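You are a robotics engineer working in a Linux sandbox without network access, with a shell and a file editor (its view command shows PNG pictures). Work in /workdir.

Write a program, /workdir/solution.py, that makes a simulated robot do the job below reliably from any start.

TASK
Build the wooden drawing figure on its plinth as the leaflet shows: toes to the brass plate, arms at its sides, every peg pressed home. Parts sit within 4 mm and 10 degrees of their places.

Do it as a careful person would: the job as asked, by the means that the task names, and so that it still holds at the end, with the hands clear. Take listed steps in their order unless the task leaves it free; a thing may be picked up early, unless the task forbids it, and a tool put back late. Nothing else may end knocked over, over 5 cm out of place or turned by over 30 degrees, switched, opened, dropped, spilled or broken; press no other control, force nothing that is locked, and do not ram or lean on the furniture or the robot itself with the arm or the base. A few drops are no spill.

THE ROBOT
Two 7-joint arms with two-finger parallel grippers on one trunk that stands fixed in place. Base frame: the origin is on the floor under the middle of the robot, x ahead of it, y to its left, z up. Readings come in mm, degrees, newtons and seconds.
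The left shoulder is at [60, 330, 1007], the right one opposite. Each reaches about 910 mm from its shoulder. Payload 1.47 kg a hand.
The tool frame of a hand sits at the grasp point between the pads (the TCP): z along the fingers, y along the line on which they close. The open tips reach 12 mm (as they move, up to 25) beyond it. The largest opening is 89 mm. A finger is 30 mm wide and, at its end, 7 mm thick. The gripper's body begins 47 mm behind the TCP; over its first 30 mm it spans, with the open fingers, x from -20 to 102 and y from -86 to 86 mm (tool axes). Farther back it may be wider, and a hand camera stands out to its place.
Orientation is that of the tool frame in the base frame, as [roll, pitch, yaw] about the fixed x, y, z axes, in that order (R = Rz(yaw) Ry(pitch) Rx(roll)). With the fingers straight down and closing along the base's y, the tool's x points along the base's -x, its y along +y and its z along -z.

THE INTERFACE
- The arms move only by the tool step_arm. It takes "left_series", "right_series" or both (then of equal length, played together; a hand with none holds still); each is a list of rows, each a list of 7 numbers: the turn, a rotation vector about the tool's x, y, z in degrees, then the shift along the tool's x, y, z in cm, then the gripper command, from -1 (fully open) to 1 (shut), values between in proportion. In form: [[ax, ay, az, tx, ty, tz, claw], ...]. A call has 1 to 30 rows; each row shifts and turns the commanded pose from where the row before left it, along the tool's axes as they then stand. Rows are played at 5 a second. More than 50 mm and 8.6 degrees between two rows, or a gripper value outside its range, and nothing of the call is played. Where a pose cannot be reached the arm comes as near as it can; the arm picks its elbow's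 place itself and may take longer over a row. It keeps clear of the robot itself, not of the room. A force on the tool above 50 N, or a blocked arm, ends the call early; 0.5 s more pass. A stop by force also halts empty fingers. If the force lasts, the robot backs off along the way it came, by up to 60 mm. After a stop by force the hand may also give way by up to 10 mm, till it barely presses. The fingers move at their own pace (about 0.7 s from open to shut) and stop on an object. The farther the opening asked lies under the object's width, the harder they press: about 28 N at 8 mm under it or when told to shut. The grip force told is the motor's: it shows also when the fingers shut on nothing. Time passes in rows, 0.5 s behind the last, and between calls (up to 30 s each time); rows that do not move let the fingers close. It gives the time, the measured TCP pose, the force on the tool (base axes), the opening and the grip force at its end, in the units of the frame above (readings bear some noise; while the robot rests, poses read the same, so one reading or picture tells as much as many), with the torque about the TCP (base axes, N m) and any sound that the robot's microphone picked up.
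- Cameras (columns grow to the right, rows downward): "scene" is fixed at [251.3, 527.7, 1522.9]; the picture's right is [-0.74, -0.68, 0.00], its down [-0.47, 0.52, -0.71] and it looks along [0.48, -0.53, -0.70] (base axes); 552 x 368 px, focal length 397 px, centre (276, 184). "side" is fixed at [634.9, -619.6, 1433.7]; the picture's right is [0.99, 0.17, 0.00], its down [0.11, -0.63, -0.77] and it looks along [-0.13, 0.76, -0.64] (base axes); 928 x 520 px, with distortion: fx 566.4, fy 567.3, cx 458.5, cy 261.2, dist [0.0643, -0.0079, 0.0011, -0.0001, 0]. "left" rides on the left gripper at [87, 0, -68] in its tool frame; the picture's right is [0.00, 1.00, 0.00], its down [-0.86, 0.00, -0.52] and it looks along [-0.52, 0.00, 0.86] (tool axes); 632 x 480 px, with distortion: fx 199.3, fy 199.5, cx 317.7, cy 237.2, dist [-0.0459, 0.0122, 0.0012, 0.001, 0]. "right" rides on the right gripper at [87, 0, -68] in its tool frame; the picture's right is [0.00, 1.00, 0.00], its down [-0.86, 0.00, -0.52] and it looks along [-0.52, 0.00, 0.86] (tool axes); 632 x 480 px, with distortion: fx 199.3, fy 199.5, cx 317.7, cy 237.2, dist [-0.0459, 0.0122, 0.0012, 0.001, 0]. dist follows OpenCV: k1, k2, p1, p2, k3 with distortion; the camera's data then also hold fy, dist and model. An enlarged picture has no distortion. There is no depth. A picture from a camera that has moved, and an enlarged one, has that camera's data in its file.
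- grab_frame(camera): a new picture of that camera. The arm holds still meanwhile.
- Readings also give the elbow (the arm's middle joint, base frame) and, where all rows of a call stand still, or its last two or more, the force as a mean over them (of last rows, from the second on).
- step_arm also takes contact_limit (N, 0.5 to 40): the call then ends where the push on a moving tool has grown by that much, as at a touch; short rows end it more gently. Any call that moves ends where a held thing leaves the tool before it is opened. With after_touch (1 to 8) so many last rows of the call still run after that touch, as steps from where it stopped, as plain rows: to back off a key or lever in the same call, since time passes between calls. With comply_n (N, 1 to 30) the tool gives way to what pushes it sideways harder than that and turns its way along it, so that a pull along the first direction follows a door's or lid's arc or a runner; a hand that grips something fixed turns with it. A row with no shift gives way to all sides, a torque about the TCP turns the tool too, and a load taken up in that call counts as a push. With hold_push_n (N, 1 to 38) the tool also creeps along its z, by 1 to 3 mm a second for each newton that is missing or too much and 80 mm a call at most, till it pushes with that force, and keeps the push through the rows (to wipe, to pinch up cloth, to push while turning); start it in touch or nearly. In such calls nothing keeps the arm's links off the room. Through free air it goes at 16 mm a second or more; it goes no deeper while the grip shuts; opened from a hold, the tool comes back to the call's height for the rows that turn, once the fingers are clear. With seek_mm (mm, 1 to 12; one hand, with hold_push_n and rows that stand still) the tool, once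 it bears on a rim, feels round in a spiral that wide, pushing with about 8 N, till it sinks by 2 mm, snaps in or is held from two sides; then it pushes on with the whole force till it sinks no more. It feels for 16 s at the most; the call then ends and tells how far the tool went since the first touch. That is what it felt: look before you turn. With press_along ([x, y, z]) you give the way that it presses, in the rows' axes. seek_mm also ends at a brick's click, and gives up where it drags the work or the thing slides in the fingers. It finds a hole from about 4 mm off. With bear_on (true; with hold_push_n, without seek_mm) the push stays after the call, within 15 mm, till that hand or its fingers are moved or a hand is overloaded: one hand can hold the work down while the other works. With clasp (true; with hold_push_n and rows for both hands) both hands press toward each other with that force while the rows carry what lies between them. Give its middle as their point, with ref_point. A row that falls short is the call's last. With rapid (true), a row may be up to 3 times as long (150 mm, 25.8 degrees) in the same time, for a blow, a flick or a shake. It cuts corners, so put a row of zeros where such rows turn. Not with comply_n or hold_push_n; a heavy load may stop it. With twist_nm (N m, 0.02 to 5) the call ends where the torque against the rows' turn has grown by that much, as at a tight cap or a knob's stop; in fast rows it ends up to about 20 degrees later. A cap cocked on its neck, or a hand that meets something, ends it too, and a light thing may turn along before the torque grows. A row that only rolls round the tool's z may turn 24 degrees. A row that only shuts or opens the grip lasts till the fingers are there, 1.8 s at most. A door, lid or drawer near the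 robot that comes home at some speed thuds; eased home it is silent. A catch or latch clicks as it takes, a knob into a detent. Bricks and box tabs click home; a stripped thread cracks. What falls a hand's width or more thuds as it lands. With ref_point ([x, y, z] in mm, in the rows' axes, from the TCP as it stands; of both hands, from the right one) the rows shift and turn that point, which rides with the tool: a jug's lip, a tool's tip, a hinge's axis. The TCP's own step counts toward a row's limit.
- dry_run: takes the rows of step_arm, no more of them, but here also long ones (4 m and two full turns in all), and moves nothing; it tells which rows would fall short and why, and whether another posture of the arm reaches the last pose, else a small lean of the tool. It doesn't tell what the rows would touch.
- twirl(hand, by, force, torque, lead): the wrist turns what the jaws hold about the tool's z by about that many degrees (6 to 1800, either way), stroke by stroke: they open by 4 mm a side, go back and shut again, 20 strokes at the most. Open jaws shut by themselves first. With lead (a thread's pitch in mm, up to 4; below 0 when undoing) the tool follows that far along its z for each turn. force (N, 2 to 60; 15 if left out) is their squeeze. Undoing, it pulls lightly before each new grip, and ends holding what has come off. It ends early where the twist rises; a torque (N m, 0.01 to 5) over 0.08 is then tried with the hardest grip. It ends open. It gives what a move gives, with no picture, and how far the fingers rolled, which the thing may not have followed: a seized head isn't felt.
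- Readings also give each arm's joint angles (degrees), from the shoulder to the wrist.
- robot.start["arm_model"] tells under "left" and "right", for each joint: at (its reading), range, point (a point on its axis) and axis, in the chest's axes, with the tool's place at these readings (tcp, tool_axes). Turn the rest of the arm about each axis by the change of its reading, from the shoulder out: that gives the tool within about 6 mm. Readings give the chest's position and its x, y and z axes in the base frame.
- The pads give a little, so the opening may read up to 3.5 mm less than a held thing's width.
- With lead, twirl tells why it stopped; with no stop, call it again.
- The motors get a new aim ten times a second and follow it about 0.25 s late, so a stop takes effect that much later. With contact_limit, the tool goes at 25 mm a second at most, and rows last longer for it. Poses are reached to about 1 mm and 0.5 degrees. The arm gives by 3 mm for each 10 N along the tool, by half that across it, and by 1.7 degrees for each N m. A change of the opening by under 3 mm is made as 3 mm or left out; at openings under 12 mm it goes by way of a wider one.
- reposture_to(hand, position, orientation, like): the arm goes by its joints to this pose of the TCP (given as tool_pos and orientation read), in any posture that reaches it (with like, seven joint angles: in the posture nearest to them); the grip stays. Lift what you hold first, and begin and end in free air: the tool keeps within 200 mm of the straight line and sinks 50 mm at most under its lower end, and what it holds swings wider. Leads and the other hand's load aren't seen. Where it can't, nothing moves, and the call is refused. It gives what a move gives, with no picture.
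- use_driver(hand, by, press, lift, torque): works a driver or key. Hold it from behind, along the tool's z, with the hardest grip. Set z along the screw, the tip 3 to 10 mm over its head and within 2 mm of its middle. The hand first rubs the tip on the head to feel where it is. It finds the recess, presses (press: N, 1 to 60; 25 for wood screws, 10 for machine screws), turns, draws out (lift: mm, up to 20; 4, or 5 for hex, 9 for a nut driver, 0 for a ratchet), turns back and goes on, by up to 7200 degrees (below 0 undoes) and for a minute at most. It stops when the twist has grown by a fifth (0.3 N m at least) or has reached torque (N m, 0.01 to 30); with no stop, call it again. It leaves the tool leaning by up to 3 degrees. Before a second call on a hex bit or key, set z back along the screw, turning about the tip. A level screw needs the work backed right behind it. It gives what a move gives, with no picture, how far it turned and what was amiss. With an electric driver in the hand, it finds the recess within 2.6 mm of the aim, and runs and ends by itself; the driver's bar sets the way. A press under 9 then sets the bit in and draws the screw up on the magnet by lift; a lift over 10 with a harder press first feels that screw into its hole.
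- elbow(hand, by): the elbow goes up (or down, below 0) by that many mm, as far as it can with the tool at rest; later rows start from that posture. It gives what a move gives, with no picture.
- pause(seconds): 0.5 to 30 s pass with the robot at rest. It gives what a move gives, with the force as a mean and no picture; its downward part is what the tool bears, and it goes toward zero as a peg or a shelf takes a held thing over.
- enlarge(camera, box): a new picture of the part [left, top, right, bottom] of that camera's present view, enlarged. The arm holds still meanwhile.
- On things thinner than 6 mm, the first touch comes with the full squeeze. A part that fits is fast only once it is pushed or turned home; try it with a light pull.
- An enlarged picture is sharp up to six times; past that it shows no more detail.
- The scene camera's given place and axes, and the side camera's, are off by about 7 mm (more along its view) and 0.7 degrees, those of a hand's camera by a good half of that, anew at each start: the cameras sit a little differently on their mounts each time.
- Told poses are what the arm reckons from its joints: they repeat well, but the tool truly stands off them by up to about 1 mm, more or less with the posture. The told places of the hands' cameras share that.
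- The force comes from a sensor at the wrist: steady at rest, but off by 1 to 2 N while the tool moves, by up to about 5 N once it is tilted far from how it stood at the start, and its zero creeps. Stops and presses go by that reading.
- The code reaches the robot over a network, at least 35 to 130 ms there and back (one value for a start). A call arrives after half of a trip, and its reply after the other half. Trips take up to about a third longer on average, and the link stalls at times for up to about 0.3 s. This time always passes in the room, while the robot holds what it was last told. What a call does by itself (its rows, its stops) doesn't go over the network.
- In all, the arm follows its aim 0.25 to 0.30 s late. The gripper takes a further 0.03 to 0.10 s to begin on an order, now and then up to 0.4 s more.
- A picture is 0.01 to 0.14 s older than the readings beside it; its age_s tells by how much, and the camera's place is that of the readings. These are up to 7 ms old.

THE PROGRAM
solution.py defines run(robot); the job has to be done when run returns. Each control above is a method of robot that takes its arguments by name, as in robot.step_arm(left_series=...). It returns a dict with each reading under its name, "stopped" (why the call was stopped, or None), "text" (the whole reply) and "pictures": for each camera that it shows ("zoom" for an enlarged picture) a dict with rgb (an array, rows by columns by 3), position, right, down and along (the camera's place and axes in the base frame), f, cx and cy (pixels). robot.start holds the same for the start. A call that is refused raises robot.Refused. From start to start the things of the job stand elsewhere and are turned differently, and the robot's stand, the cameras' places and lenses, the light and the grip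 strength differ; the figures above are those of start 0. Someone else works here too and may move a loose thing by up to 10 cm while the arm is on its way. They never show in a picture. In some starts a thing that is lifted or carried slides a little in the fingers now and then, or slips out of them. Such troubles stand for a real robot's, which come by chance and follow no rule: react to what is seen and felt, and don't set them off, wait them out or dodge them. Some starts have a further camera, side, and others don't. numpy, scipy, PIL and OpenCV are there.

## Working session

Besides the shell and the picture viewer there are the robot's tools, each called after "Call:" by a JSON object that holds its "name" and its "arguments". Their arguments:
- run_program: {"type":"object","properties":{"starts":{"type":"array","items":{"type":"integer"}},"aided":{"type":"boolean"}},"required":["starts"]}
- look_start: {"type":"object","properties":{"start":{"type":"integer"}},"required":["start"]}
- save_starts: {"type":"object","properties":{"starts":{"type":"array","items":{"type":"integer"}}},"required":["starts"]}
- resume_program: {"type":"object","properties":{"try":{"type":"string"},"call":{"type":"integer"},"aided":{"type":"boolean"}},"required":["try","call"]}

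Start 0 reads:
time: 0.0
left_tool_pos: [348.4, 179.4, 1124.8]
left_orientation: [180.0, 0.0, -180.0]
left_ft_force: [0.0, 0.0, 0.0]
left_moment: [0.0, 0.0, 0.0]
left_opening: 88.8
left_gripper_force: 0.0
left_joint angles: [63.7, -32.2, -24.6, 117.1, -12.9, 92.6, -138.0]
left_elbow: [28.1, 443.9, 1280.0]
right_tool_pos: [373.6, -114.6, 1090.8]
right_orientation: [-179.9, -0.1, -179.9]
right_ft_force: [0.0, 0.0, 0.0]
right_moment: [0.0, 0.0, 0.0]
right_opening: 88.8
right_gripper_force: 0.1
right_joint angles: [55.1, -19.7, -16.8, 115.4, -5.6, 83.6, -140.2]
right_elbow: [43.0, -381.0, 1300.1]
chest position: [0.1, 0.0, 1006.9]
chest axes: [[1.0, 0.0, 0.0], [0.0, 1.0, 0.0], [0.0, 0.0, 1.0]]
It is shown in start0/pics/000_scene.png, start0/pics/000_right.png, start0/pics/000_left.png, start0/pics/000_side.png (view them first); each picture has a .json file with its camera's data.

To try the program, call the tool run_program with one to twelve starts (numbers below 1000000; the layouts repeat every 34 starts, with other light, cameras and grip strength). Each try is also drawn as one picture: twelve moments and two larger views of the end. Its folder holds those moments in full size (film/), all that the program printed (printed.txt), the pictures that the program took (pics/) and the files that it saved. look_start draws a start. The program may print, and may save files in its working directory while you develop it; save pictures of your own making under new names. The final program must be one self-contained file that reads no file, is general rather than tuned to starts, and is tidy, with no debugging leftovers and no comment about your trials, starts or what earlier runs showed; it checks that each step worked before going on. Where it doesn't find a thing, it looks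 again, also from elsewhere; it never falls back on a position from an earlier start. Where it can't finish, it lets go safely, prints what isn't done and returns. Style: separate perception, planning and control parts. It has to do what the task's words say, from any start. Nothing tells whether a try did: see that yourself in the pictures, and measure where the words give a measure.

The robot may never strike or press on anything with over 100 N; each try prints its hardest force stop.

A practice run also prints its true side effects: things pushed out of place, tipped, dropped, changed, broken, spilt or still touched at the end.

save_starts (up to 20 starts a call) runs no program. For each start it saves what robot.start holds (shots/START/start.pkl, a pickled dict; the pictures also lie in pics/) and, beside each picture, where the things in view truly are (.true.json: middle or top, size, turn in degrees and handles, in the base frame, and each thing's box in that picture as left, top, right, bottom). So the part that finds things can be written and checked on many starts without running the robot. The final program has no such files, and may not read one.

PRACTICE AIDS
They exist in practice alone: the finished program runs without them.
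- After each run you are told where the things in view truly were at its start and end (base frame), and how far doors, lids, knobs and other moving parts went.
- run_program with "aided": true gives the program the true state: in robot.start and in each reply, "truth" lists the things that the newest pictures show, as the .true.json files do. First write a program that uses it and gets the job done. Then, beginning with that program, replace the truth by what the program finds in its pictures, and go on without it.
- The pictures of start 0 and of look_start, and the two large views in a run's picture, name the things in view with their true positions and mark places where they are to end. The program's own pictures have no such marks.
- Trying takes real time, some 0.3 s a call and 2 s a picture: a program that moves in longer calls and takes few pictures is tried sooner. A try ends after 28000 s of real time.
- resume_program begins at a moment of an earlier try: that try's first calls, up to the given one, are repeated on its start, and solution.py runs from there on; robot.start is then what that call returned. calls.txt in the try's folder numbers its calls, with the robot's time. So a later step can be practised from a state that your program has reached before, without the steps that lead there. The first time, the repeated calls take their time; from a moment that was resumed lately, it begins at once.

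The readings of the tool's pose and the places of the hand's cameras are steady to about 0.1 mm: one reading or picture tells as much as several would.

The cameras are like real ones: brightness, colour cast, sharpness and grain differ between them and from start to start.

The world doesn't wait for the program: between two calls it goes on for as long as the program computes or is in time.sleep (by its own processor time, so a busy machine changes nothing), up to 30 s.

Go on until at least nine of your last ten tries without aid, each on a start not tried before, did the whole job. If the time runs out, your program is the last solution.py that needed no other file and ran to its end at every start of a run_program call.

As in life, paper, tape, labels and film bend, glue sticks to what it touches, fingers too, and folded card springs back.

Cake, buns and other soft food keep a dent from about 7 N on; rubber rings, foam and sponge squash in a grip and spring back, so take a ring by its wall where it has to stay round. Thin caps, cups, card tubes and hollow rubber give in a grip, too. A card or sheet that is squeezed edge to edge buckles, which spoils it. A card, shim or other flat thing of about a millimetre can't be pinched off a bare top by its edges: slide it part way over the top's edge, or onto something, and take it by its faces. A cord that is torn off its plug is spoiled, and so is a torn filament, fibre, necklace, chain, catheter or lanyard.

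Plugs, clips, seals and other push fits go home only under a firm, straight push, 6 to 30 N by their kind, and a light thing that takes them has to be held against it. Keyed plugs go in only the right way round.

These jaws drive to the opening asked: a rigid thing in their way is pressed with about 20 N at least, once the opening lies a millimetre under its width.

```bash
cd /workdir; ls -laR . | head -50; cat start0/pics/*.json; nproc; free -g; python3 -c "import sys, numpy, scipy, cv2, PIL; print(sys.version, numpy.__version__, scipy.__version__, cv2.__version__, PIL.__version__)"
```

```text
.:
total 16
drwxr-xr-x  4 agent agent 4096 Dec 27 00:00 .
drwxr-xr-x 22 root  root  4096 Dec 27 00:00 ..
drwxr-xr-x  2 agent agent 4096 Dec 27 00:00 pics
drwxr-xr-x  3 agent agent 4096 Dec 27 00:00 start0

./pics:
total 8
drwxr-xr-x 2 agent agent 4096 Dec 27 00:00 .
drwxr-xr-x 4 agent agent 4096 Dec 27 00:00 ..

./start0:
total 12
drwxr-xr-x 3 agent agent 4096 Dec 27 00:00 .
drwxr-xr-x 4 agent agent 4096 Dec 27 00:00 ..
drwxr-xr-x 2 agent agent 4096 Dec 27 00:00 pics

./start0/pics:
total 1732
drwxr-xr-x 2 agent agent   4096 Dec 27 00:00 .
drwxr-xr-x 3 agent agent   4096 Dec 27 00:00 ..
-rw-r--r-- 1 agent agent    271 Jan  1  1970 000_left.json
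-rw-r--r-- 1 agent agent 384567 Jan  1  1970 000_left.png
-rw-r--r-- 1 agent agent    271 Jan  1  1970 000_right.json
-rw-r--r-- 1 agent agent 438103 Jan  1  1970 000_right.png
-rw-r--r-- 1 agent agent    195 Jan  1  1970 000_scene.json
-rw-r--r-- 1 agent agent 300734 Jan  1  1970 000_scene.png
-rw-r--r-- 1 agent agent    274 Jan  1  1970 000_side.json
-rw-r--r-- 1 agent agent 621132 Jan  1  1970 000_side.png
{"position": [262.0, 179.2, 1192.5], "right": [-0.0005, 1.0, 0.0013], "down": [0.8556, -0.0003, 0.5176], "along": [0.5176, 0.0014, -0.8556], "f": 199.3, "cx": 317.7, "cy": 237.2, "fy": 199.5, "dist": [-0.0459, 0.0122, 0.0012, 0.001, 0], "model": "radial", "age_s": 0.132}{"position": [287.4, -115.3, 1159.0], "right": [-0.0009, 1.0, 0.0002], "down": [0.8565, 0.0008, 0.5162], "along": [0.5162, 0.0005, -0.8565], "f": 199.3, "cx": 317.7, "cy": 237.2, "fy": 199.5, "dist": [-0.0459, 0.0122, 0.0012, 0.001, 0], "model": "radial", "age_s": 0.126}{"position": [251.3, 527.7, 1522.9], "right": [-0.7374, -0.6755, 0.0], "down": [-0.4743, 0.5178, -0.712], "along": [0.4809, -0.525, -0.7022], "f": 397.3, "cx": 276.0, "cy": 184.0, "age_s": 0.106}{"position": [634.9, -619.6, 1433.7], "right": [0.986, 0.1667, 0.0], "down": [0.1069, -0.6323, -0.7673], "along": [-0.1279, 0.7566, -0.6413], "f": 566.4, "cx": 458.5, "cy": 261.2, "fy": 567.3, "dist": [0.0643, -0.0079, 0.0011, -0.0001, 0], "model": "radial", "age_s": 0.111}2
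               total        used        free      shared  buff/cache   available
Mem:               3           0           3           0           0           3
Swap:              0           0           0
3.13.15 (main, Aug  5 2026, 12:25:43) [GCC 15.3.0] 2.3.5 1.16.1 4.12.0 12.3.0
```

View /workdir/start0/pics/000_scene.png

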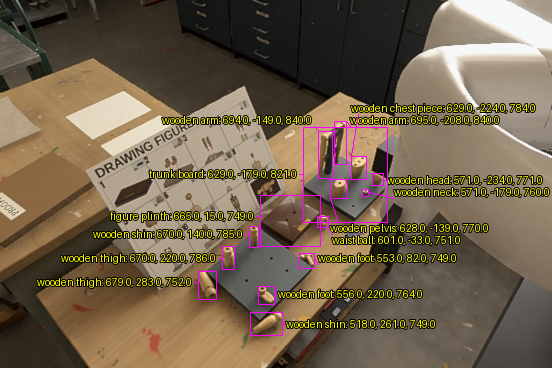

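View /workdir/start0/pics/000_side.png

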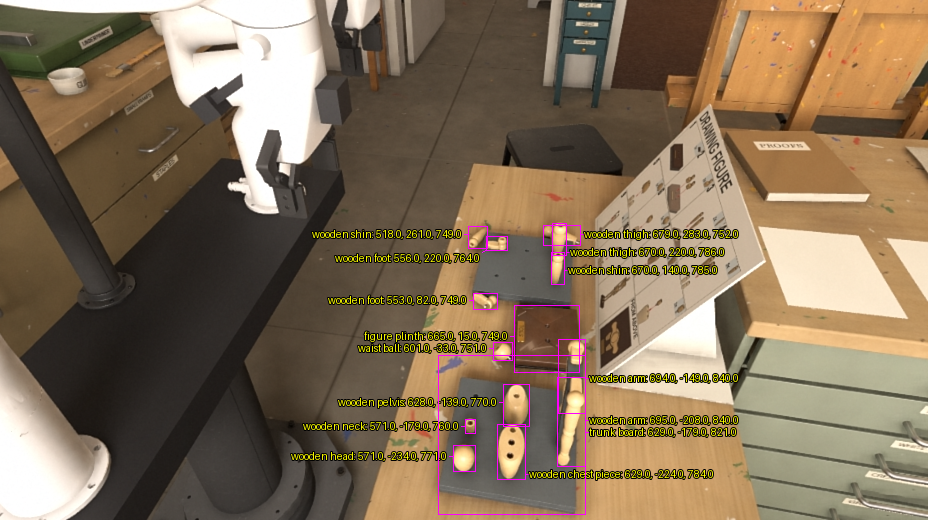

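View /workdir/start0/pics/000_left.png

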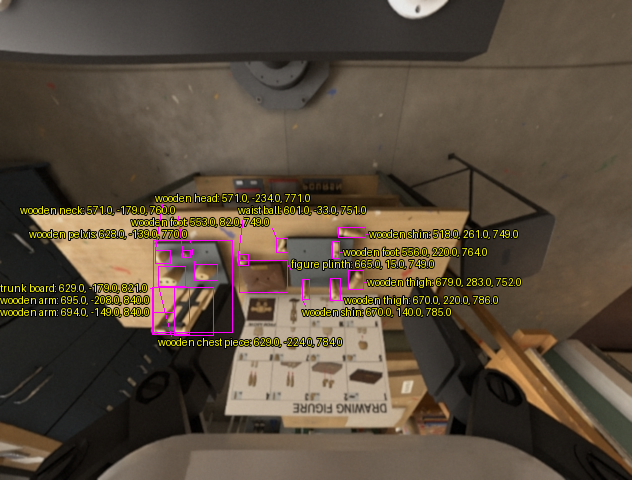

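View /workdir/start0/pics/000_right.png

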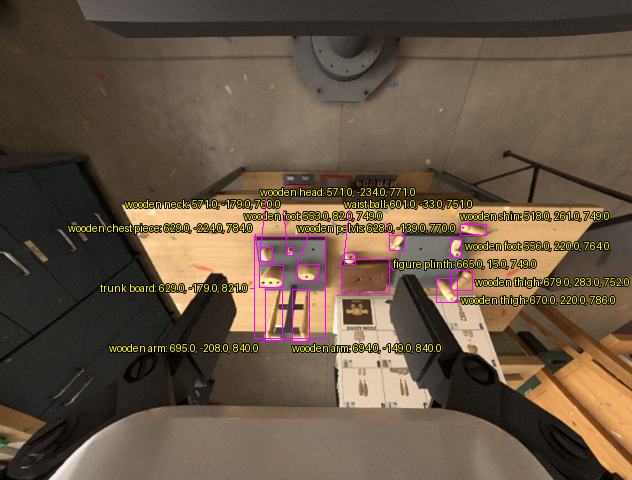

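Call:
{"name": "save_starts", "arguments": {"starts": [0,1,2,3,4,5,6,7,8,9,10,11,12,13,14,15,16,17,18,19]}}

```text
shots/0: start.pkl, pics/000_scene.true.json, pics/000_right.true.json, pics/000_left.true.json, pics/000_side.true.json
shots/1: start.pkl, pics/000_scene.true.json, pics/000_right.true.json, pics/000_left.true.json, pics/000_side.true.json
shots/2: start.pkl, pics/000_scene.true.json, pics/000_right.true.json, pics/000_left.true.json, pics/000_side.true.json
shots/3: start.pkl, pics/000_scene.true.json, pics/000_right.true.json, pics/000_left.true.json, pics/000_side.true.json
shots/4: start.pkl, pics/000_scene.true.json, pics/000_right.true.json, pics/000_left.true.json, pics/000_side.true.json
shots/5: start.pkl, pics/000_scene.true.json, pics/000_right.true.json, pics/000_left.true.json, pics/000_side.true.json
shots/6: start.pkl, pics/000_scene.true.json, pics/000_right.true.json, pics/000_left.true.json, pics/000_side.true.json
shots/7: start.pkl, pics/000_scene.true.json, pics/000_right.true.json, pics/000_left.true.json, pics/000_side.true.json
shots/8: start.pkl, pics/000_scene.true.json, pics/000_right.true.json, pics/000_left.true.json, pics/000_side.true.json
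shots/9: start.pkl, pics/000_scene.true.json, pics/000_right.true.json, pics/000_left.true.json, pics/000_side.true.json
shots/10: start.pkl, pics/000_scene.true.json, pics/000_right.true.json, pics/000_left.true.json, pics/000_side.true.json
shots/11: start.pkl, pics/000_scene.true.json, pics/000_right.true.json, pics/000_left.true.json, pics/000_side.true.json
shots/12: start.pkl, pics/000_scene.true.json, pics/000_right.true.json, pics/000_left.true.json, pics/000_side.true.json
shots/13: start.pkl, pics/000_scene.true.json, pics/000_right.true.json, pics/000_left.true.json, pics/000_side.true.json
shots/14: start.pkl, pics/000_scene.true.json, pics/000_right.true.json, pics/000_left.true.json, pics/000_side.true.json
shots/15: start.pkl, pics/000_scene.true.json, pics/000_right.true.json, pics/000_left.true.json, pics/000_side.true.json
shots/16: start.pkl, pics/000_scene.true.json, pics/000_right.true.json, pics/000_left.true.json, pics/000_side.true.json
shots/17: start.pkl, pics/000_scene.true.json, pics/000_right.true.json, pics/000_left.true.json, pics/000_side.true.json
shots/18: start.pkl, pics/000_scene.true.json, pics/000_right.true.json, pics/000_left.true.json, pics/000_side.true.json
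shots/19: start.pkl, pics/000_scene.true.json, pics/000_right.true.json, pics/000_left.true.json, pics/000_side.true.json
```

```bash
cd /workdir; ls shots/0 shots/0/pics; cat shots/0/pics/000_scene.true.json; python3 -c "
import pickle
s=pickle.load(open('shots/0/start.pkl','rb'))
for k,v in s.items():
    if k=='pictures':
        for c,p in v.items(): print(c,{a:(b.shape if a=='rgb' else b) for a,b in p.items()})
    else: print(k,v)
"
```

```text
shots/0:
pics
start.pkl

shots/0/pics:
000_left.json
000_left.png
000_left.true.json
000_right.json
000_right.png
000_right.true.json
000_scene.json
000_scene.png
000_scene.true.json
000_side.json
000_side.png
000_side.true.json
{"time_s": 0.0, "things": [{"name": "figure plinth", "centre": [665.0, 15.0, 749.0], "size": [122.0, 102.0, 18.0], "yaw": -86.0, "tilt": 0, "foot_top_z": [740.0, 758.0], "box": [260, 195, 320, 246]}, {"name": "wooden pelvis", "centre": [628.0, -139.0, 770.0], "size": [55.0, 35.0, 42.0], "yaw": -90.0, "tilt": 0, "foot_top_z": [749.0, 791.0], "box": [330, 179, 347, 198]}, {"name": "wooden arm", "centre": [694.0, -149.0, 840.0], "size": [36.0, 19.0, 147.0], "yaw": 90.0, "tilt": 0, "foot_top_z": [767.0, 914.0], "box": [318, 131, 332, 178]}, {"name": "wooden arm", "centre": [695.0, -208.0, 840.0], "size": [36.0, 19.0, 147.0], "yaw": -90.0, "tilt": 0, "foot_top_z": [767.0, 914.0], "box": [334, 121, 346, 164]}, {"name": "wooden foot", "centre": [556.0, 220.0, 764.0], "size": [18.0, 38.0, 30.0], "yaw": -90.0, "tilt": 0, "foot_top_z": [749.0, 779.0], "box": [258, 286, 274, 304]}, {"name": "wooden shin", "centre": [518.0, 261.0, 749.0], "size": [20.0, 20.0, 72.0], "yaw": 146.0, "tilt": 85, "foot_top_z": [733.0, 764.0], "box": [250, 312, 282, 335]}, {"name": "wooden thigh", "centre": [670.0, 220.0, 786.0], "size":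 [26.0, 26.0, 74.0], "yaw": -90.0, "tilt": 0, "foot_top_z": [749.0, 823.0], "box": [222, 246, 234, 269]}, {"name": "wooden foot", "centre": [553.0, 82.0, 749.0], "size": [18.0, 38.0, 30.0], "yaw": 21.0, "tilt": 94, "foot_top_z": [737.0, 760.0], "box": [299, 253, 314, 268]}, {"name": "wooden shin", "centre": [670.0, 140.0, 785.0], "size": [20.0, 20.0, 72.0], "yaw": -90.0, "tilt": 0, "foot_top_z": [749.0, 821.0], "box": [249, 226, 258, 247]}, {"name": "wooden thigh", "centre": [679.0, 283.0, 752.0], "size": [26.0, 26.0, 74.0], "yaw": 53.0, "tilt": 85, "foot_top_z": [732.0, 771.0], "box": [198, 271, 216, 299]}, {"name": "waist ball", "centre": [601.0, -33.0, 751.0], "size": [28.0, 28.0, 28.0], "yaw": 106.0, "tilt": 53, "foot_top_z": [727.0, 776.0], "box": [317, 216, 328, 227]}, {"name": "wooden chest piece", "centre": [629.0, -224.0, 784.0], "size": [55.0, 33.0, 54.0], "yaw": -90.0, "tilt": 0, "foot_top_z": [757.0, 811.0], "box": [351, 156, 366, 179]}, {"name": "wooden neck", "centre": [571.0, -179.0, 760.0], "size": [15.0, 15.0, 23.0], "yaw": -90.0, "tilt": 0, "foot_top_z": [749.0, 772.0], "box": [362, 189, 368, 196]}, {"name": "wooden head", "centre": [571.0, -234.0, 771.0], "size": [28.0, 28.0, 45.0], "yaw": -90.0, "tilt": 0, "foot_top_z": [749.0, 794.0], "box": [372, 173, 383, 185]}, {"name": "trunk board", "centre": [629.0, -179.0, 821.0], "size": [170.0, 170.0, 163.0], "yaw": -90.0, "tilt": 0, "foot_top_z": [740.0, 903.0], "box": [303, 127, 387, 222]}]}stopped None
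text time: 0.0
left_tool_pos: [348.4, 179.4, 1124.8]
left_orientation: [180.0, 0.0, -180.0]
left_ft_force: [0.0, 0.0, 0.0]
left_moment: [0.0, 0.0, 0.0]
left_opening: 88.8
left_gripper_force: 0.0
left_joint angles: [63.7, -32.2, -24.6, 117.1, -12.9, 92.6, -138.0]
left_elbow: [28.1, 443.9, 1280.0]
right_tool_pos: [373.6, -114.6, 1090.8]
right_orientation: [-179.9, -0.1, -179.9]
right_ft_force: [0.0, 0.0, 0.0]
right_moment: [0.0, 0.0, 0.0]
right_opening: 88.8
right_gripper_force: 0.1
right_joint angles: [55.1, -19.7, -16.8, 115.4, -5.6, 83.6, -140.2]
right_elbow: [43.0, -381.0, 1300.1]
chest position: [0.1, 0.0, 1006.9]
chest axes: [[1.0, 0.0, 0.0], [0.0, 1.0, 0.0], [0.0, 0.0, 1.0]]
time 0.0
left_tool_pos [348.4, 179.4, 1124.8]
left_orientation [180.0, 0.0, -180.0]
left_ft_force [0.0, 0.0, 0.0]
left_moment [0.0, 0.0, 0.0]
left_opening 88.8
left_gripper_force 0.0
left_joint angles [63.7, -32.2, -24.6, 117.1, -12.9, 92.6, -138.0]
left_elbow [28.1, 443.9, 1280.0]
right_tool_pos [373.6, -114.6, 1090.8]
right_orientation [-179.9, -0.1, -179.9]
right_ft_force [0.0, 0.0, 0.0]
right_moment [0.0, 0.0, 0.0]
right_opening 88.8
right_gripper_force 0.1
right_joint angles [55.1, -19.7, -16.8, 115.4, -5.6, 83.6, -140.2]
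right_elbow [43.0, -381.0, 1300.1]
chest position [0.1, 0.0, 1006.9]
chest axes [[1.0, 0.0, 0.0], [0.0, 1.0, 0.0], [0.0, 0.0, 1.0]]
scene {'position': array([ 251.3,  527.7, 1522.9]), 'right': array([-0.7374, -0.6755,  0.    ]), 'down': array([-0.4743,  0.5178, -0.712 ]), 'along': array([ 0.4809, -0.525 , -0.7022]), 'f': 397.3, 'cx': 276.0, 'cy': 184.0, 'age_s': 0.106, 'rgb': (368, 552, 3)}
right {'position': array([ 287.4, -115.3, 1159. ]), 'right': array([-9.e-04,  1.e+00,  2.e-04]), 'down': array([8.565e-01, 8.000e-04, 5.162e-01]), 'along': array([ 5.162e-01,  5.000e-04, -8.565e-01]), 'f': 199.3, 'cx': 317.7, 'cy': 237.2, 'fy': 199.5, 'dist': array([-0.0459,  0.0122,  0.0012,  0.001 ,  0.    ]), 'model': 'radial', 'age_s': 0.126, 'rgb': (480, 632, 3)}
left {'position': array([ 262. ,  179.2, 1192.5]), 'right': array([-5.0e-04,  1.0e+00,  1.3e-03]), 'down': array([ 8.556e-01, -3.000e-04,  5.176e-01]), 'along': array([ 0.5176,  0.0014, -0.8556]), 'f': 199.3, 'cx': 317.7, 'cy': 237.2, 'fy': 199.5, 'dist': array([-0.0459,  0.0122,  0.0012,  0.001 ,  0.    ]), 'model': 'radial', 'age_s': 0.132, 'rgb': (480, 632, 3)}
side {'position': array([ 634.9, -619.6, 1433.7]), 'right': array([0.986 , 0.1667, 0.    ]), 'down': array([ 0.1069, -0.6323, -0.7673]), 'along': array([-0.1279,  0.7566, -0.6413]), 'f': 566.4, 'cx': 458.5, 'cy': 261.2, 'fy': 567.3, 'dist': array([ 0.0643, -0.0079,  0.0011, -0.0001,  0.    ]), 'model': 'radial', 'age_s': 0.111, 'rgb': (520, 928, 3)}
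arm_model {'left': {'at': [63.73, -32.24, -24.62, 117.12, -12.87, 92.64, -138.03], 'range': [[-175.0, 175.0], [-116.0, 118.0], [-175.0, 175.0], [-3.0, 181.0], [-175.0, 175.0], [-95.0, 178.0], [-175.0, 175.0]], 'point': [[60.0, 330.0, 0.0], [60.0, 330.0, 0.0], [-9.2, 470.2, 247.8], [28.3, 443.6, 273.3], [291.7, 230.1, 364.6], [291.7, 230.1, 364.6], [348.3, 179.3, 267.6]], 'axis': [[0.0, 0.0, -1.0], [0.8967, 0.4426, 0.0], [0.2361, -0.4784, -0.8458], [0.6593, 0.7183, -0.2222], [-0.743, 0.6677, -0.0461], [0.6684, 0.7438, 0.0003], [-0.0002, -0.0002, 1.0]], 'slides': [False, False, False, False, False, False, False], 'tcp': [348.3, 179.4, 117.8], 'tool_axes': [[-1.0, -0.0005, -0.0002], [-0.0005, 1.0, 0.0002], [0.0002, 0.0002, -1.0]]}, 'right': {'at': [55.13, -19.69, -16.82, 115.43, -5.63, 83.62, -140.17], 'range': [[-175.0, 175.0], [-116.0, 118.0], [-175.0, 175.0], [-3.0, 181.0], [-175.0, 175.0], [-95.0, 178.0], [-175.0, 175.0]], 'point': [[60.0, -330.0, 0.0], [60.0, -330.0, 0.0], [3.6, -411.0, 275.9], [43.1, -380.9, 292.8], [315.8, -162.9, 330.8], [315.8, -162.9, 330.8], [373.9, -114.3, 233.6]], 'axis': [[0.0, 0.0, 1.0], [-0.8205, 0.5717, 0.0], [-0.1926, -0.2765, 0.9415], [-0.6297, 0.7707, 0.0975], [0.7624, 0.6371, -0.1129], [-0.6412, 0.7673, 0.0], [-0.0014, -0.0011, -1.0]], 'slides': [False, False, False, False, False, False, False], 'tcp': [373.7, -114.5, 83.8], 'tool_axes': [[-1.0, -0.001, 0.0014], [-0.001, 1.0, -0.0011], [-0.0014, -0.0011, -1.0]]}}
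```

Call:
{"name": "save_starts", "arguments": {"starts": [20,21,22,23,24,25,26,27,28,29,30,31,32,33]}}

```text
shots/20: start.pkl, pics/000_scene.true.json, pics/000_right.true.json, pics/000_left.true.json, pics/000_side.true.json
shots/21: start.pkl, pics/000_scene.true.json, pics/000_right.true.json, pics/000_left.true.json, pics/000_side.true.json
shots/22: start.pkl, pics/000_scene.true.json, pics/000_right.true.json, pics/000_left.true.json, pics/000_side.true.json
shots/23: start.pkl, pics/000_scene.true.json, pics/000_right.true.json, pics/000_left.true.json, pics/000_side.true.json
shots/24: start.pkl, pics/000_scene.true.json, pics/000_right.true.json, pics/000_left.true.json, pics/000_side.true.json
shots/25: start.pkl, pics/000_scene.true.json, pics/000_right.true.json, pics/000_left.true.json, pics/000_side.true.json
shots/26: start.pkl, pics/000_scene.true.json, pics/000_right.true.json, pics/000_left.true.json, pics/000_side.true.json
shots/27: start.pkl, pics/000_scene.true.json, pics/000_right.true.json, pics/000_left.true.json, pics/000_side.true.json
shots/28: start.pkl, pics/000_scene.true.json, pics/000_right.true.json, pics/000_left.true.json, pics/000_side.true.json
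shots/29: start.pkl, pics/000_scene.true.json, pics/000_right.true.json, pics/000_left.true.json, pics/000_side.true.json
shots/30: start.pkl, pics/000_scene.true.json, pics/000_right.true.json, pics/000_left.true.json, pics/000_side.true.json
shots/31: start.pkl, pics/000_scene.true.json, pics/000_right.true.json, pics/000_left.true.json, pics/000_side.true.json
shots/32: start.pkl, pics/000_scene.true.json, pics/000_right.true.json, pics/000_left.true.json, pics/000_side.true.json
shots/33: start.pkl, pics/000_scene.true.json, pics/000_right.true.json, pics/000_left.true.json, pics/000_side.true.json
```

```bash
cd /workdir; mkdir -p dev; cat > dev/truth.py <<'E'
import json,glob,pickle,sys
def truth(s):
    best={}
    lists=[json.load(open(f))['things'] for f in sorted(glob.glob(f'/workdir/shots/{s}/pics/*.true.json'))]
    out=[]
    for l in lists:
        for t in l:
            k=(t['name'],tuple(t['centre']))
            if k not in best: best[k]=t
    return list(best.values())
if __name__=='__main__':
  for s in sys.argv[1:]:
    st=pickle.load(open(f'/workdir/shots/{s}/start.pkl','rb'))
    print('---',s,list(st['pictures']), st['chest position'], st['left_tool_pos'],st['right_tool_pos'], st['pictures']['scene']['position'], st['pictures']['left']['f'], st['pictures']['left']['rgb'].shape,st['pictures']['scene']['rgb'].shape)
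    for t in sorted(truth(s),key=lambda t:t['name']):
        print('  %-20s'%t['name'],t['centre'],t['size'],t['yaw'],t['tilt'],t['foot_top_z'])
E
python3 dev/truth.py 1 2 3 4 5 6 7 8
```

```text
--- 1 ['scene', 'right', 'left', 'side'] [-0.1, 0.1, 1007.0] [373.3, 117.4, 1130.0] [336.1, -620.1, 1027.5] [ 347.2 -874.8 1560.7] 199.3 (480, 632, 3) (368, 552, 3)
  figure plinth        [621.0, -47.0, 749.0] [122.0, 102.0, 18.0] 27.0 0 [740.0, 758.0]
  waist ball           [544.0, -89.0, 751.0] [28.0, 28.0, 28.0] -89.0 54 [729.0, 773.0]
  wooden arm           [670.0, -206.0, 840.0] [36.0, 19.0, 147.0] 97.0 0 [767.0, 914.0]
  wooden arm           [677.0, -265.0, 840.0] [36.0, 19.0, 147.0] -83.0 0 [767.0, 914.0]
  wooden chest piece   [701.0, -332.0, 765.0] [55.0, 33.0, 54.0] 41.0 109 [736.0, 794.0]
  wooden foot          [556.0, 170.0, 764.0] [18.0, 38.0, 30.0] -90.0 0 [749.0, 779.0]
  wooden foot          [556.0, 90.0, 764.0] [18.0, 38.0, 30.0] -90.0 0 [749.0, 779.0]
  wooden head          [558.0, -306.0, 771.0] [28.0, 28.0, 45.0] -83.0 0 [749.0, 794.0]
  wooden neck          [550.0, -251.0, 760.0] [15.0, 15.0, 23.0] -83.0 0 [749.0, 772.0]
  wooden pelvis        [603.0, -204.0, 770.0] [55.0, 35.0, 42.0] -83.0 0 [749.0, 791.0]
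  wooden shin          [539.0, 251.0, 749.0] [20.0, 20.0, 72.0] 175.0 85 [732.0, 766.0]
  wooden shin          [600.0, 230.0, 749.0] [20.0, 20.0, 72.0] 55.0 85 [733.0, 764.0]
  wooden thigh         [670.0, 170.0, 786.0] [26.0, 26.0, 74.0] -90.0 0 [749.0, 823.0]
  wooden thigh         [692.0, 242.0, 752.0] [26.0, 26.0, 74.0] -120.0 85 [732.0, 771.0]
--- 2 ['scene', 'right', 'left', 'side'] [-0.0, 0.0, 1007.1] [418.1, 198.4, 1049.4] [422.2, -188.7, 1045.5] [1040.6  374.8 1464.9] 199.3 (480, 632, 3) (368, 552, 3)
  figure plinth        [589.0, -20.0, 749.0] [122.0, 102.0, 18.0] -103.0 0 [740.0, 758.0]
  leg board            [565.0, 180.0, 748.0] [170.0, 170.0, 17.0] -90.0 0 [740.0, 757.0]
  trunk board          [568.0, -211.0, 821.0] [170.0, 170.0, 163.0] -89.0 0 [740.0, 903.0]
  waist ball           [509.0, -157.0, 763.0] [28.0, 28.0, 28.0] -89.0 0 [749.0, 777.0]
  wooden arm           [634.0, -180.0, 840.0] [36.0, 19.0, 147.0] 91.0 0 [767.0, 914.0]
  wooden arm           [635.0, -239.0, 840.0] [36.0, 19.0, 147.0] -89.0 0 [767.0, 914.0]
  wooden chest piece   [692.0, -300.0, 754.0] [55.0, 33.0, 54.0] -35.0 82 [730.0, 778.0]
  wooden foot          [480.0, 89.0, 749.0] [18.0, 38.0, 30.0] -8.0 94 [737.0, 760.0]
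  wooden foot          [506.0, 140.0, 764.0] [18.0, 38.0, 30.0] -90.0 0 [749.0, 779.0]
  wooden head          [512.0, -267.0, 771.0] [28.0, 28.0, 45.0] -89.0 0 [749.0, 794.0]
  wooden neck          [510.0, -212.0, 760.0] [15.0, 15.0, 23.0] -89.0 0 [749.0, 772.0]
  wooden pelvis        [567.0, -171.0, 770.0] [55.0, 35.0, 42.0] -89.0 0 [749.0, 791.0]
  wooden shin          [611.0, 289.0, 749.0] [20.0, 20.0, 72.0] 81.0 85 [733.0, 764.0]
  wooden shin          [620.0, 140.0, 785.0] [20.0, 20.0, 72.0] -90.0 0 [749.0, 821.0]
  wooden thigh         [620.0, 220.0, 786.0] [26.0, 26.0, 74.0] -90.0 0 [749.0, 823.0]
  wooden thigh         [525.0, 281.0, 752.0] [26.0, 26.0, 74.0] 57.0 85 [732.0, 771.0]
--- 3 ['scene', 'right', 'left', 'side'] [0.0, 0.0, 1007.0] [452.0, 322.1, 1025.9] [376.1, -107.5, 1104.9] [ 800.   592.8 1588.3] 199.3 (480, 632, 3) (368, 552, 3)
  figure plinth        [603.0, 95.0, 749.0] [122.0, 102.0, 18.0] 86.0 0 [740.0, 758.0]
  leg board            [615.0, 280.0, 748.0] [170.0, 170.0, 17.0] -90.0 0 [740.0, 757.0]
  trunk board          [603.0, -93.0, 821.0] [170.0, 170.0, 163.0] -74.0 0 [740.0, 903.0]
  waist ball           [532.0, -56.0, 763.0] [28.0, 28.0, 28.0] -74.0 0 [749.0, 777.0]
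  wooden arm           [658.0, -46.0, 840.0] [36.0, 19.0, 147.0] 106.0 0 [767.0, 914.0]
  wooden arm           [675.0, -103.0, 840.0] [36.0, 19.0, 147.0] -74.0 0 [767.0, 914.0]
  wooden chest piece   [616.0, -136.0, 784.0] [55.0, 33.0, 54.0] -74.0 0 [757.0, 811.0]
  wooden foot          [556.0, 320.0, 764.0] [18.0, 38.0, 30.0] -90.0 0 [749.0, 779.0]
  wooden foot          [697.0, 381.0, 749.0] [18.0, 38.0, 30.0] 40.0 94 [737.0, 760.0]
  wooden head          [563.0, -162.0, 771.0] [28.0, 28.0, 45.0] -74.0 0 [749.0, 794.0]
  wooden neck          [547.0, -109.0, 760.0] [15.0, 15.0, 23.0] -74.0 0 [749.0, 772.0]
  wooden pelvis        [592.0, -55.0, 770.0] [55.0, 35.0, 42.0] -74.0 0 [749.0, 791.0]
  wooden shin          [510.0, 358.0, 749.0] [20.0, 20.0, 72.0] 166.0 85 [733.0, 764.0]
  wooden shin          [520.0, 194.0, 749.0] [20.0, 20.0, 72.0] -155.0 85 [733.0, 764.0]
  wooden thigh         [670.0, 320.0, 786.0] [26.0, 26.0, 74.0] -90.0 0 [749.0, 823.0]
  wooden thigh         [615.0, 240.0, 786.0] [26.0, 26.0, 74.0] -90.0 0 [749.0, 823.0]
--- 4 ['scene', 'right', 'left', 'side'] [0.1, -0.0, 1006.9] [357.2, 160.5, 1096.8] [346.2, -182.9, 1128.7] [ 530.1 -596.4 1612.7] 199.3 (480, 632, 3) (368, 552, 3)
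  figure plinth        [595.0, -59.0, 749.0] [122.0, 102.0, 18.0] -102.0 0 [740.0, 758.0]
  leg board            [562.0, 135.0, 748.0] [170.0, 170.0, 17.0] -89.0 0 [740.0, 757.0]
  trunk board          [566.0, -252.0, 821.0] [170.0, 170.0, 163.0] -87.0 0 [740.0, 903.0]
  waist ball           [453.0, -202.0, 755.0] [28.0, 28.0, 28.0] -136.0 111 [733.0, 777.0]
  wooden arm           [630.0, -219.0, 840.0] [36.0, 19.0, 147.0] 93.0 0 [767.0, 914.0]
  wooden arm           [633.0, -278.0, 840.0] [36.0, 19.0, 147.0] -87.0 0 [767.0, 914.0]
  wooden chest piece   [657.0, -366.0, 754.0] [55.0, 33.0, 54.0] 115.0 82 [730.0, 778.0]
  wooden foot          [502.0, 174.0, 764.0] [18.0, 38.0, 30.0] -89.0 0 [749.0, 779.0]
  wooden foot          [458.0, 213.0, 749.0] [18.0, 38.0, 30.0] 126.0 94 [737.0, 760.0]
  wooden head          [510.0, -309.0, 771.0] [28.0, 28.0, 45.0] -87.0 0 [749.0, 794.0]
  wooden neck          [508.0, -254.0, 760.0] [15.0, 15.0, 23.0] -87.0 0 [749.0, 772.0]
  wooden pelvis        [564.0, -212.0, 770.0] [55.0, 35.0, 42.0] -87.0 0 [749.0, 791.0]
  wooden shin          [561.0, 175.0, 785.0] [20.0, 20.0, 72.0] -89.0 0 [749.0, 821.0]
  wooden shin          [459.0, 70.0, 749.0] [20.0, 20.0, 72.0] -167.0 85 [733.0, 764.0]
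  wooden thigh         [616.0, 176.0, 786.0] [26.0, 26.0, 74.0] -89.0 0 [749.0, 823.0]
  wooden thigh         [620.0, 239.0, 752.0] [26.0, 26.0, 74.0] 81.0 85 [732.0, 771.0]
--- 5 ['scene', 'right', 'left', 'side'] [-0.2, -0.2, 1007.1] [391.1, 247.5, 1059.4] [387.7, -560.1, 1073.7] [ 487.9  640.2 1638.2] 199.3 (480, 632, 3) (368, 552, 3)
  figure plinth        [647.0, 89.0, 749.0] [122.0, 102.0, 18.0] -95.0 0 [740.0, 758.0]
  leg board            [615.0, 280.0, 748.0] [170.0, 170.0, 17.0] -90.0 0 [740.0, 757.0]
  waist ball           [523.0, 9.0, 755.0] [28.0, 28.0, 28.0] 62.0 111 [733.0, 777.0]
  wooden arm           [681.0, -70.0, 840.0] [36.0, 19.0, 147.0] 90.0 0 [767.0, 914.0]
  wooden arm           [681.0, -130.0, 840.0] [36.0, 19.0, 147.0] -90.0 0 [767.0, 914.0]
  wooden chest piece   [646.0, -159.0, 771.0] [55.0, 33.0, 54.0] -86.0 82 [747.0, 795.0]
  wooden foot          [554.0, 167.0, 749.0] [18.0, 38.0, 30.0] -115.0 94 [737.0, 760.0]
  wooden foot          [599.0, 376.0, 750.0] [18.0, 38.0, 30.0] 109.0 124 [729.0, 771.0]
  wooden head          [557.0, -155.0, 771.0] [28.0, 28.0, 45.0] -90.0 0 [749.0, 794.0]
  wooden neck          [522.0, -76.0, 747.0] [15.0, 15.0, 23.0] -90.0 97 [739.0, 756.0]
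  wooden pelvis        [615.0, -60.0, 770.0] [55.0, 35.0, 42.0] -90.0 0 [749.0, 791.0]
  wooden shin          [514.0, 341.0, 749.0] [20.0, 20.0, 72.0] 157.0 85 [733.0, 764.0]
  wooden shin          [670.0, 240.0, 785.0] [20.0, 20.0, 72.0] -90.0 0 [749.0, 821.0]
  wooden thigh         [670.0, 320.0, 786.0] [26.0, 26.0, 74.0] -90.0 0 [749.0, 823.0]
  wooden thigh         [615.0, 240.0, 786.0] [26.0, 26.0, 74.0] -90.0 0 [749.0, 823.0]
--- 6 ['scene', 'right', 'left', 'side'] [-0.1, -0.1, 1007.0] [417.0, 200.9, 1069.5] [389.3, -557.5, 1109.5] [ 725.1 -725.2 1681.9] 199.3 (480, 632, 3) (368, 552, 3)
  figure plinth        [692.0, 76.0, 749.0] [122.0, 102.0, 18.0] -92.0 0 [740.0, 758.0]
  leg board            [665.0, 280.0, 748.0] [170.0, 170.0, 17.0] -90.0 0 [740.0, 757.0]
  waist ball           [582.0, -67.0, 763.0] [28.0, 28.0, 28.0] -82.0 0 [749.0, 777.0]
  wooden arm           [708.0, -76.0, 840.0] [36.0, 19.0, 147.0] 98.0 0 [767.0, 914.0]
  wooden arm           [716.0, -134.0, 840.0] [36.0, 19.0, 147.0] -82.0 0 [767.0, 914.0]
  wooden chest piece   [696.0, -214.0, 756.0] [55.0, 33.0, 54.0] 98.0 81 [725.0, 787.0]
  wooden foot          [577.0, 193.0, 749.0] [18.0, 38.0, 30.0] -18.0 94 [737.0, 760.0]
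  wooden foot          [606.0, 240.0, 764.0] [18.0, 38.0, 30.0] -90.0 0 [749.0, 779.0]
  wooden head          [597.0, -176.0, 771.0] [28.0, 28.0, 45.0] -82.0 0 [749.0, 794.0]
  wooden neck          [589.0, -122.0, 760.0] [15.0, 15.0, 23.0] -82.0 0 [749.0, 772.0]
  wooden pelvis        [641.0, -74.0, 770.0] [55.0, 35.0, 42.0] -82.0 0 [749.0, 791.0]
  wooden shin          [565.0, 350.0, 749.0] [20.0, 20.0, 72.0] 152.0 85 [733.0, 764.0]
  wooden shin          [731.0, 386.0, 749.0] [20.0, 20.0, 72.0] 156.0 85 [736.0, 762.0]
  wooden thigh         [720.0, 320.0, 786.0] [26.0, 26.0, 74.0] -90.0 0 [749.0, 823.0]
  wooden thigh         [615.0, 386.0, 752.0] [26.0, 26.0, 74.0] 95.0 85 [732.0, 771.0]
--- 7 ['scene', 'right', 'left', 'side'] [0.0, 0.2, 1006.8] [407.1, 220.8, 1082.2] [381.0, -90.5, 1066.5] [ 584.3 -643.4 1366. ] 199.3 (480, 632, 3) (368, 552, 3)
  figure plinth        [610.0, 45.0, 749.0] [122.0, 102.0, 18.0] -86.0 0 [740.0, 758.0]
  leg board            [565.0, 230.0, 748.0] [170.0, 170.0, 17.0] -90.0 0 [740.0, 757.0]
  trunk board          [544.0, -152.0, 821.0] [170.0, 170.0, 163.0] -82.0 0 [740.0, 903.0]
  waist ball           [480.0, -105.0, 763.0] [28.0, 28.0, 28.0] -82.0 0 [749.0, 777.0]
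  wooden arm           [606.0, -113.0, 840.0] [36.0, 19.0, 147.0] 98.0 0 [767.0, 914.0]
  wooden arm           [614.0, -172.0, 840.0] [36.0, 19.0, 147.0] -82.0 0 [767.0, 914.0]
  wooden chest piece   [550.0, -196.0, 784.0] [55.0, 33.0, 54.0] -82.0 0 [757.0, 811.0]
  wooden foot          [488.0, 309.0, 764.0] [18.0, 38.0, 30.0] -18.0 0 [749.0, 779.0]
  wooden foot          [516.0, 124.0, 749.0] [18.0, 38.0, 30.0] -139.0 94 [737.0, 760.0]
  wooden head          [494.0, -214.0, 771.0] [28.0, 28.0, 45.0] -82.0 0 [749.0, 794.0]
  wooden neck          [487.0, -159.0, 760.0] [15.0, 15.0, 23.0] -82.0 0 [749.0, 772.0]
  wooden pelvis        [539.0, -112.0, 770.0] [55.0, 35.0, 42.0] -82.0 0 [749.0, 791.0]
  wooden shin          [565.0, 270.0, 785.0] [20.0, 20.0, 72.0] -90.0 0 [749.0, 821.0]
  wooden shin          [620.0, 190.0, 785.0] [20.0, 20.0, 72.0] -90.0 0 [749.0, 821.0]
  wooden thigh         [620.0, 270.0, 786.0] [26.0, 26.0, 74.0] -90.0 0 [749.0, 823.0]
  wooden thigh         [573.0, 328.0, 752.0] [26.0, 26.0, 74.0] -63.0 85 [734.0, 770.0]
--- 8 ['scene', 'right', 'left', 'side'] [0.1, 0.1, 1007.1] [368.1, 132.7, 1109.7] [373.4, -273.2, 1101.8] [ 240.4  504.5 1466.6] 199.3 (480, 632, 3) (368, 552, 3)
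  figure plinth        [710.0, -125.0, 749.0] [122.0, 102.0, 18.0] -88.0 0 [740.0, 758.0]
  waist ball           [616.0, -259.0, 763.0] [28.0, 28.0, 28.0] -85.0 0 [749.0, 777.0]
  wooden arm           [741.0, -274.0, 840.0] [36.0, 19.0, 147.0] 95.0 0 [767.0, 914.0]
  wooden arm           [746.0, -333.0, 840.0] [36.0, 19.0, 147.0] -85.0 0 [767.0, 914.0]
  wooden chest piece   [682.0, -353.0, 784.0] [55.0, 33.0, 54.0] -85.0 0 [757.0, 811.0]
  wooden foot          [674.0, 200.0, 749.0] [18.0, 38.0, 30.0] -10.0 94 [737.0, 760.0]
  wooden foot          [596.0, 45.0, 764.0] [18.0, 38.0, 30.0] -89.0 0 [749.0, 779.0]
  wooden head          [625.0, -368.0, 771.0] [28.0, 28.0, 45.0] -85.0 0 [749.0, 794.0]
  wooden neck          [620.0, -313.0, 760.0] [15.0, 15.0, 23.0] -85.0 0 [749.0, 772.0]
  wooden pelvis        [675.0, -269.0, 770.0] [55.0, 35.0, 42.0] -85.0 0 [749.0, 791.0]
  wooden shin          [653.0, 127.0, 785.0] [20.0, 20.0, 72.0] -89.0 0 [749.0, 821.0]
  wooden shin          [588.0, -31.0, 749.0] [20.0, 20.0, 72.0] -107.0 85 [733.0, 764.0]
  wooden thigh         [708.0, 128.0, 786.0] [26.0, 26.0, 74.0] -89.0 0 [749.0, 823.0]
  wooden thigh         [631.0, 193.0, 752.0] [26.0, 26.0, 74.0] 58.0 85 [730.0, 773.0]
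```

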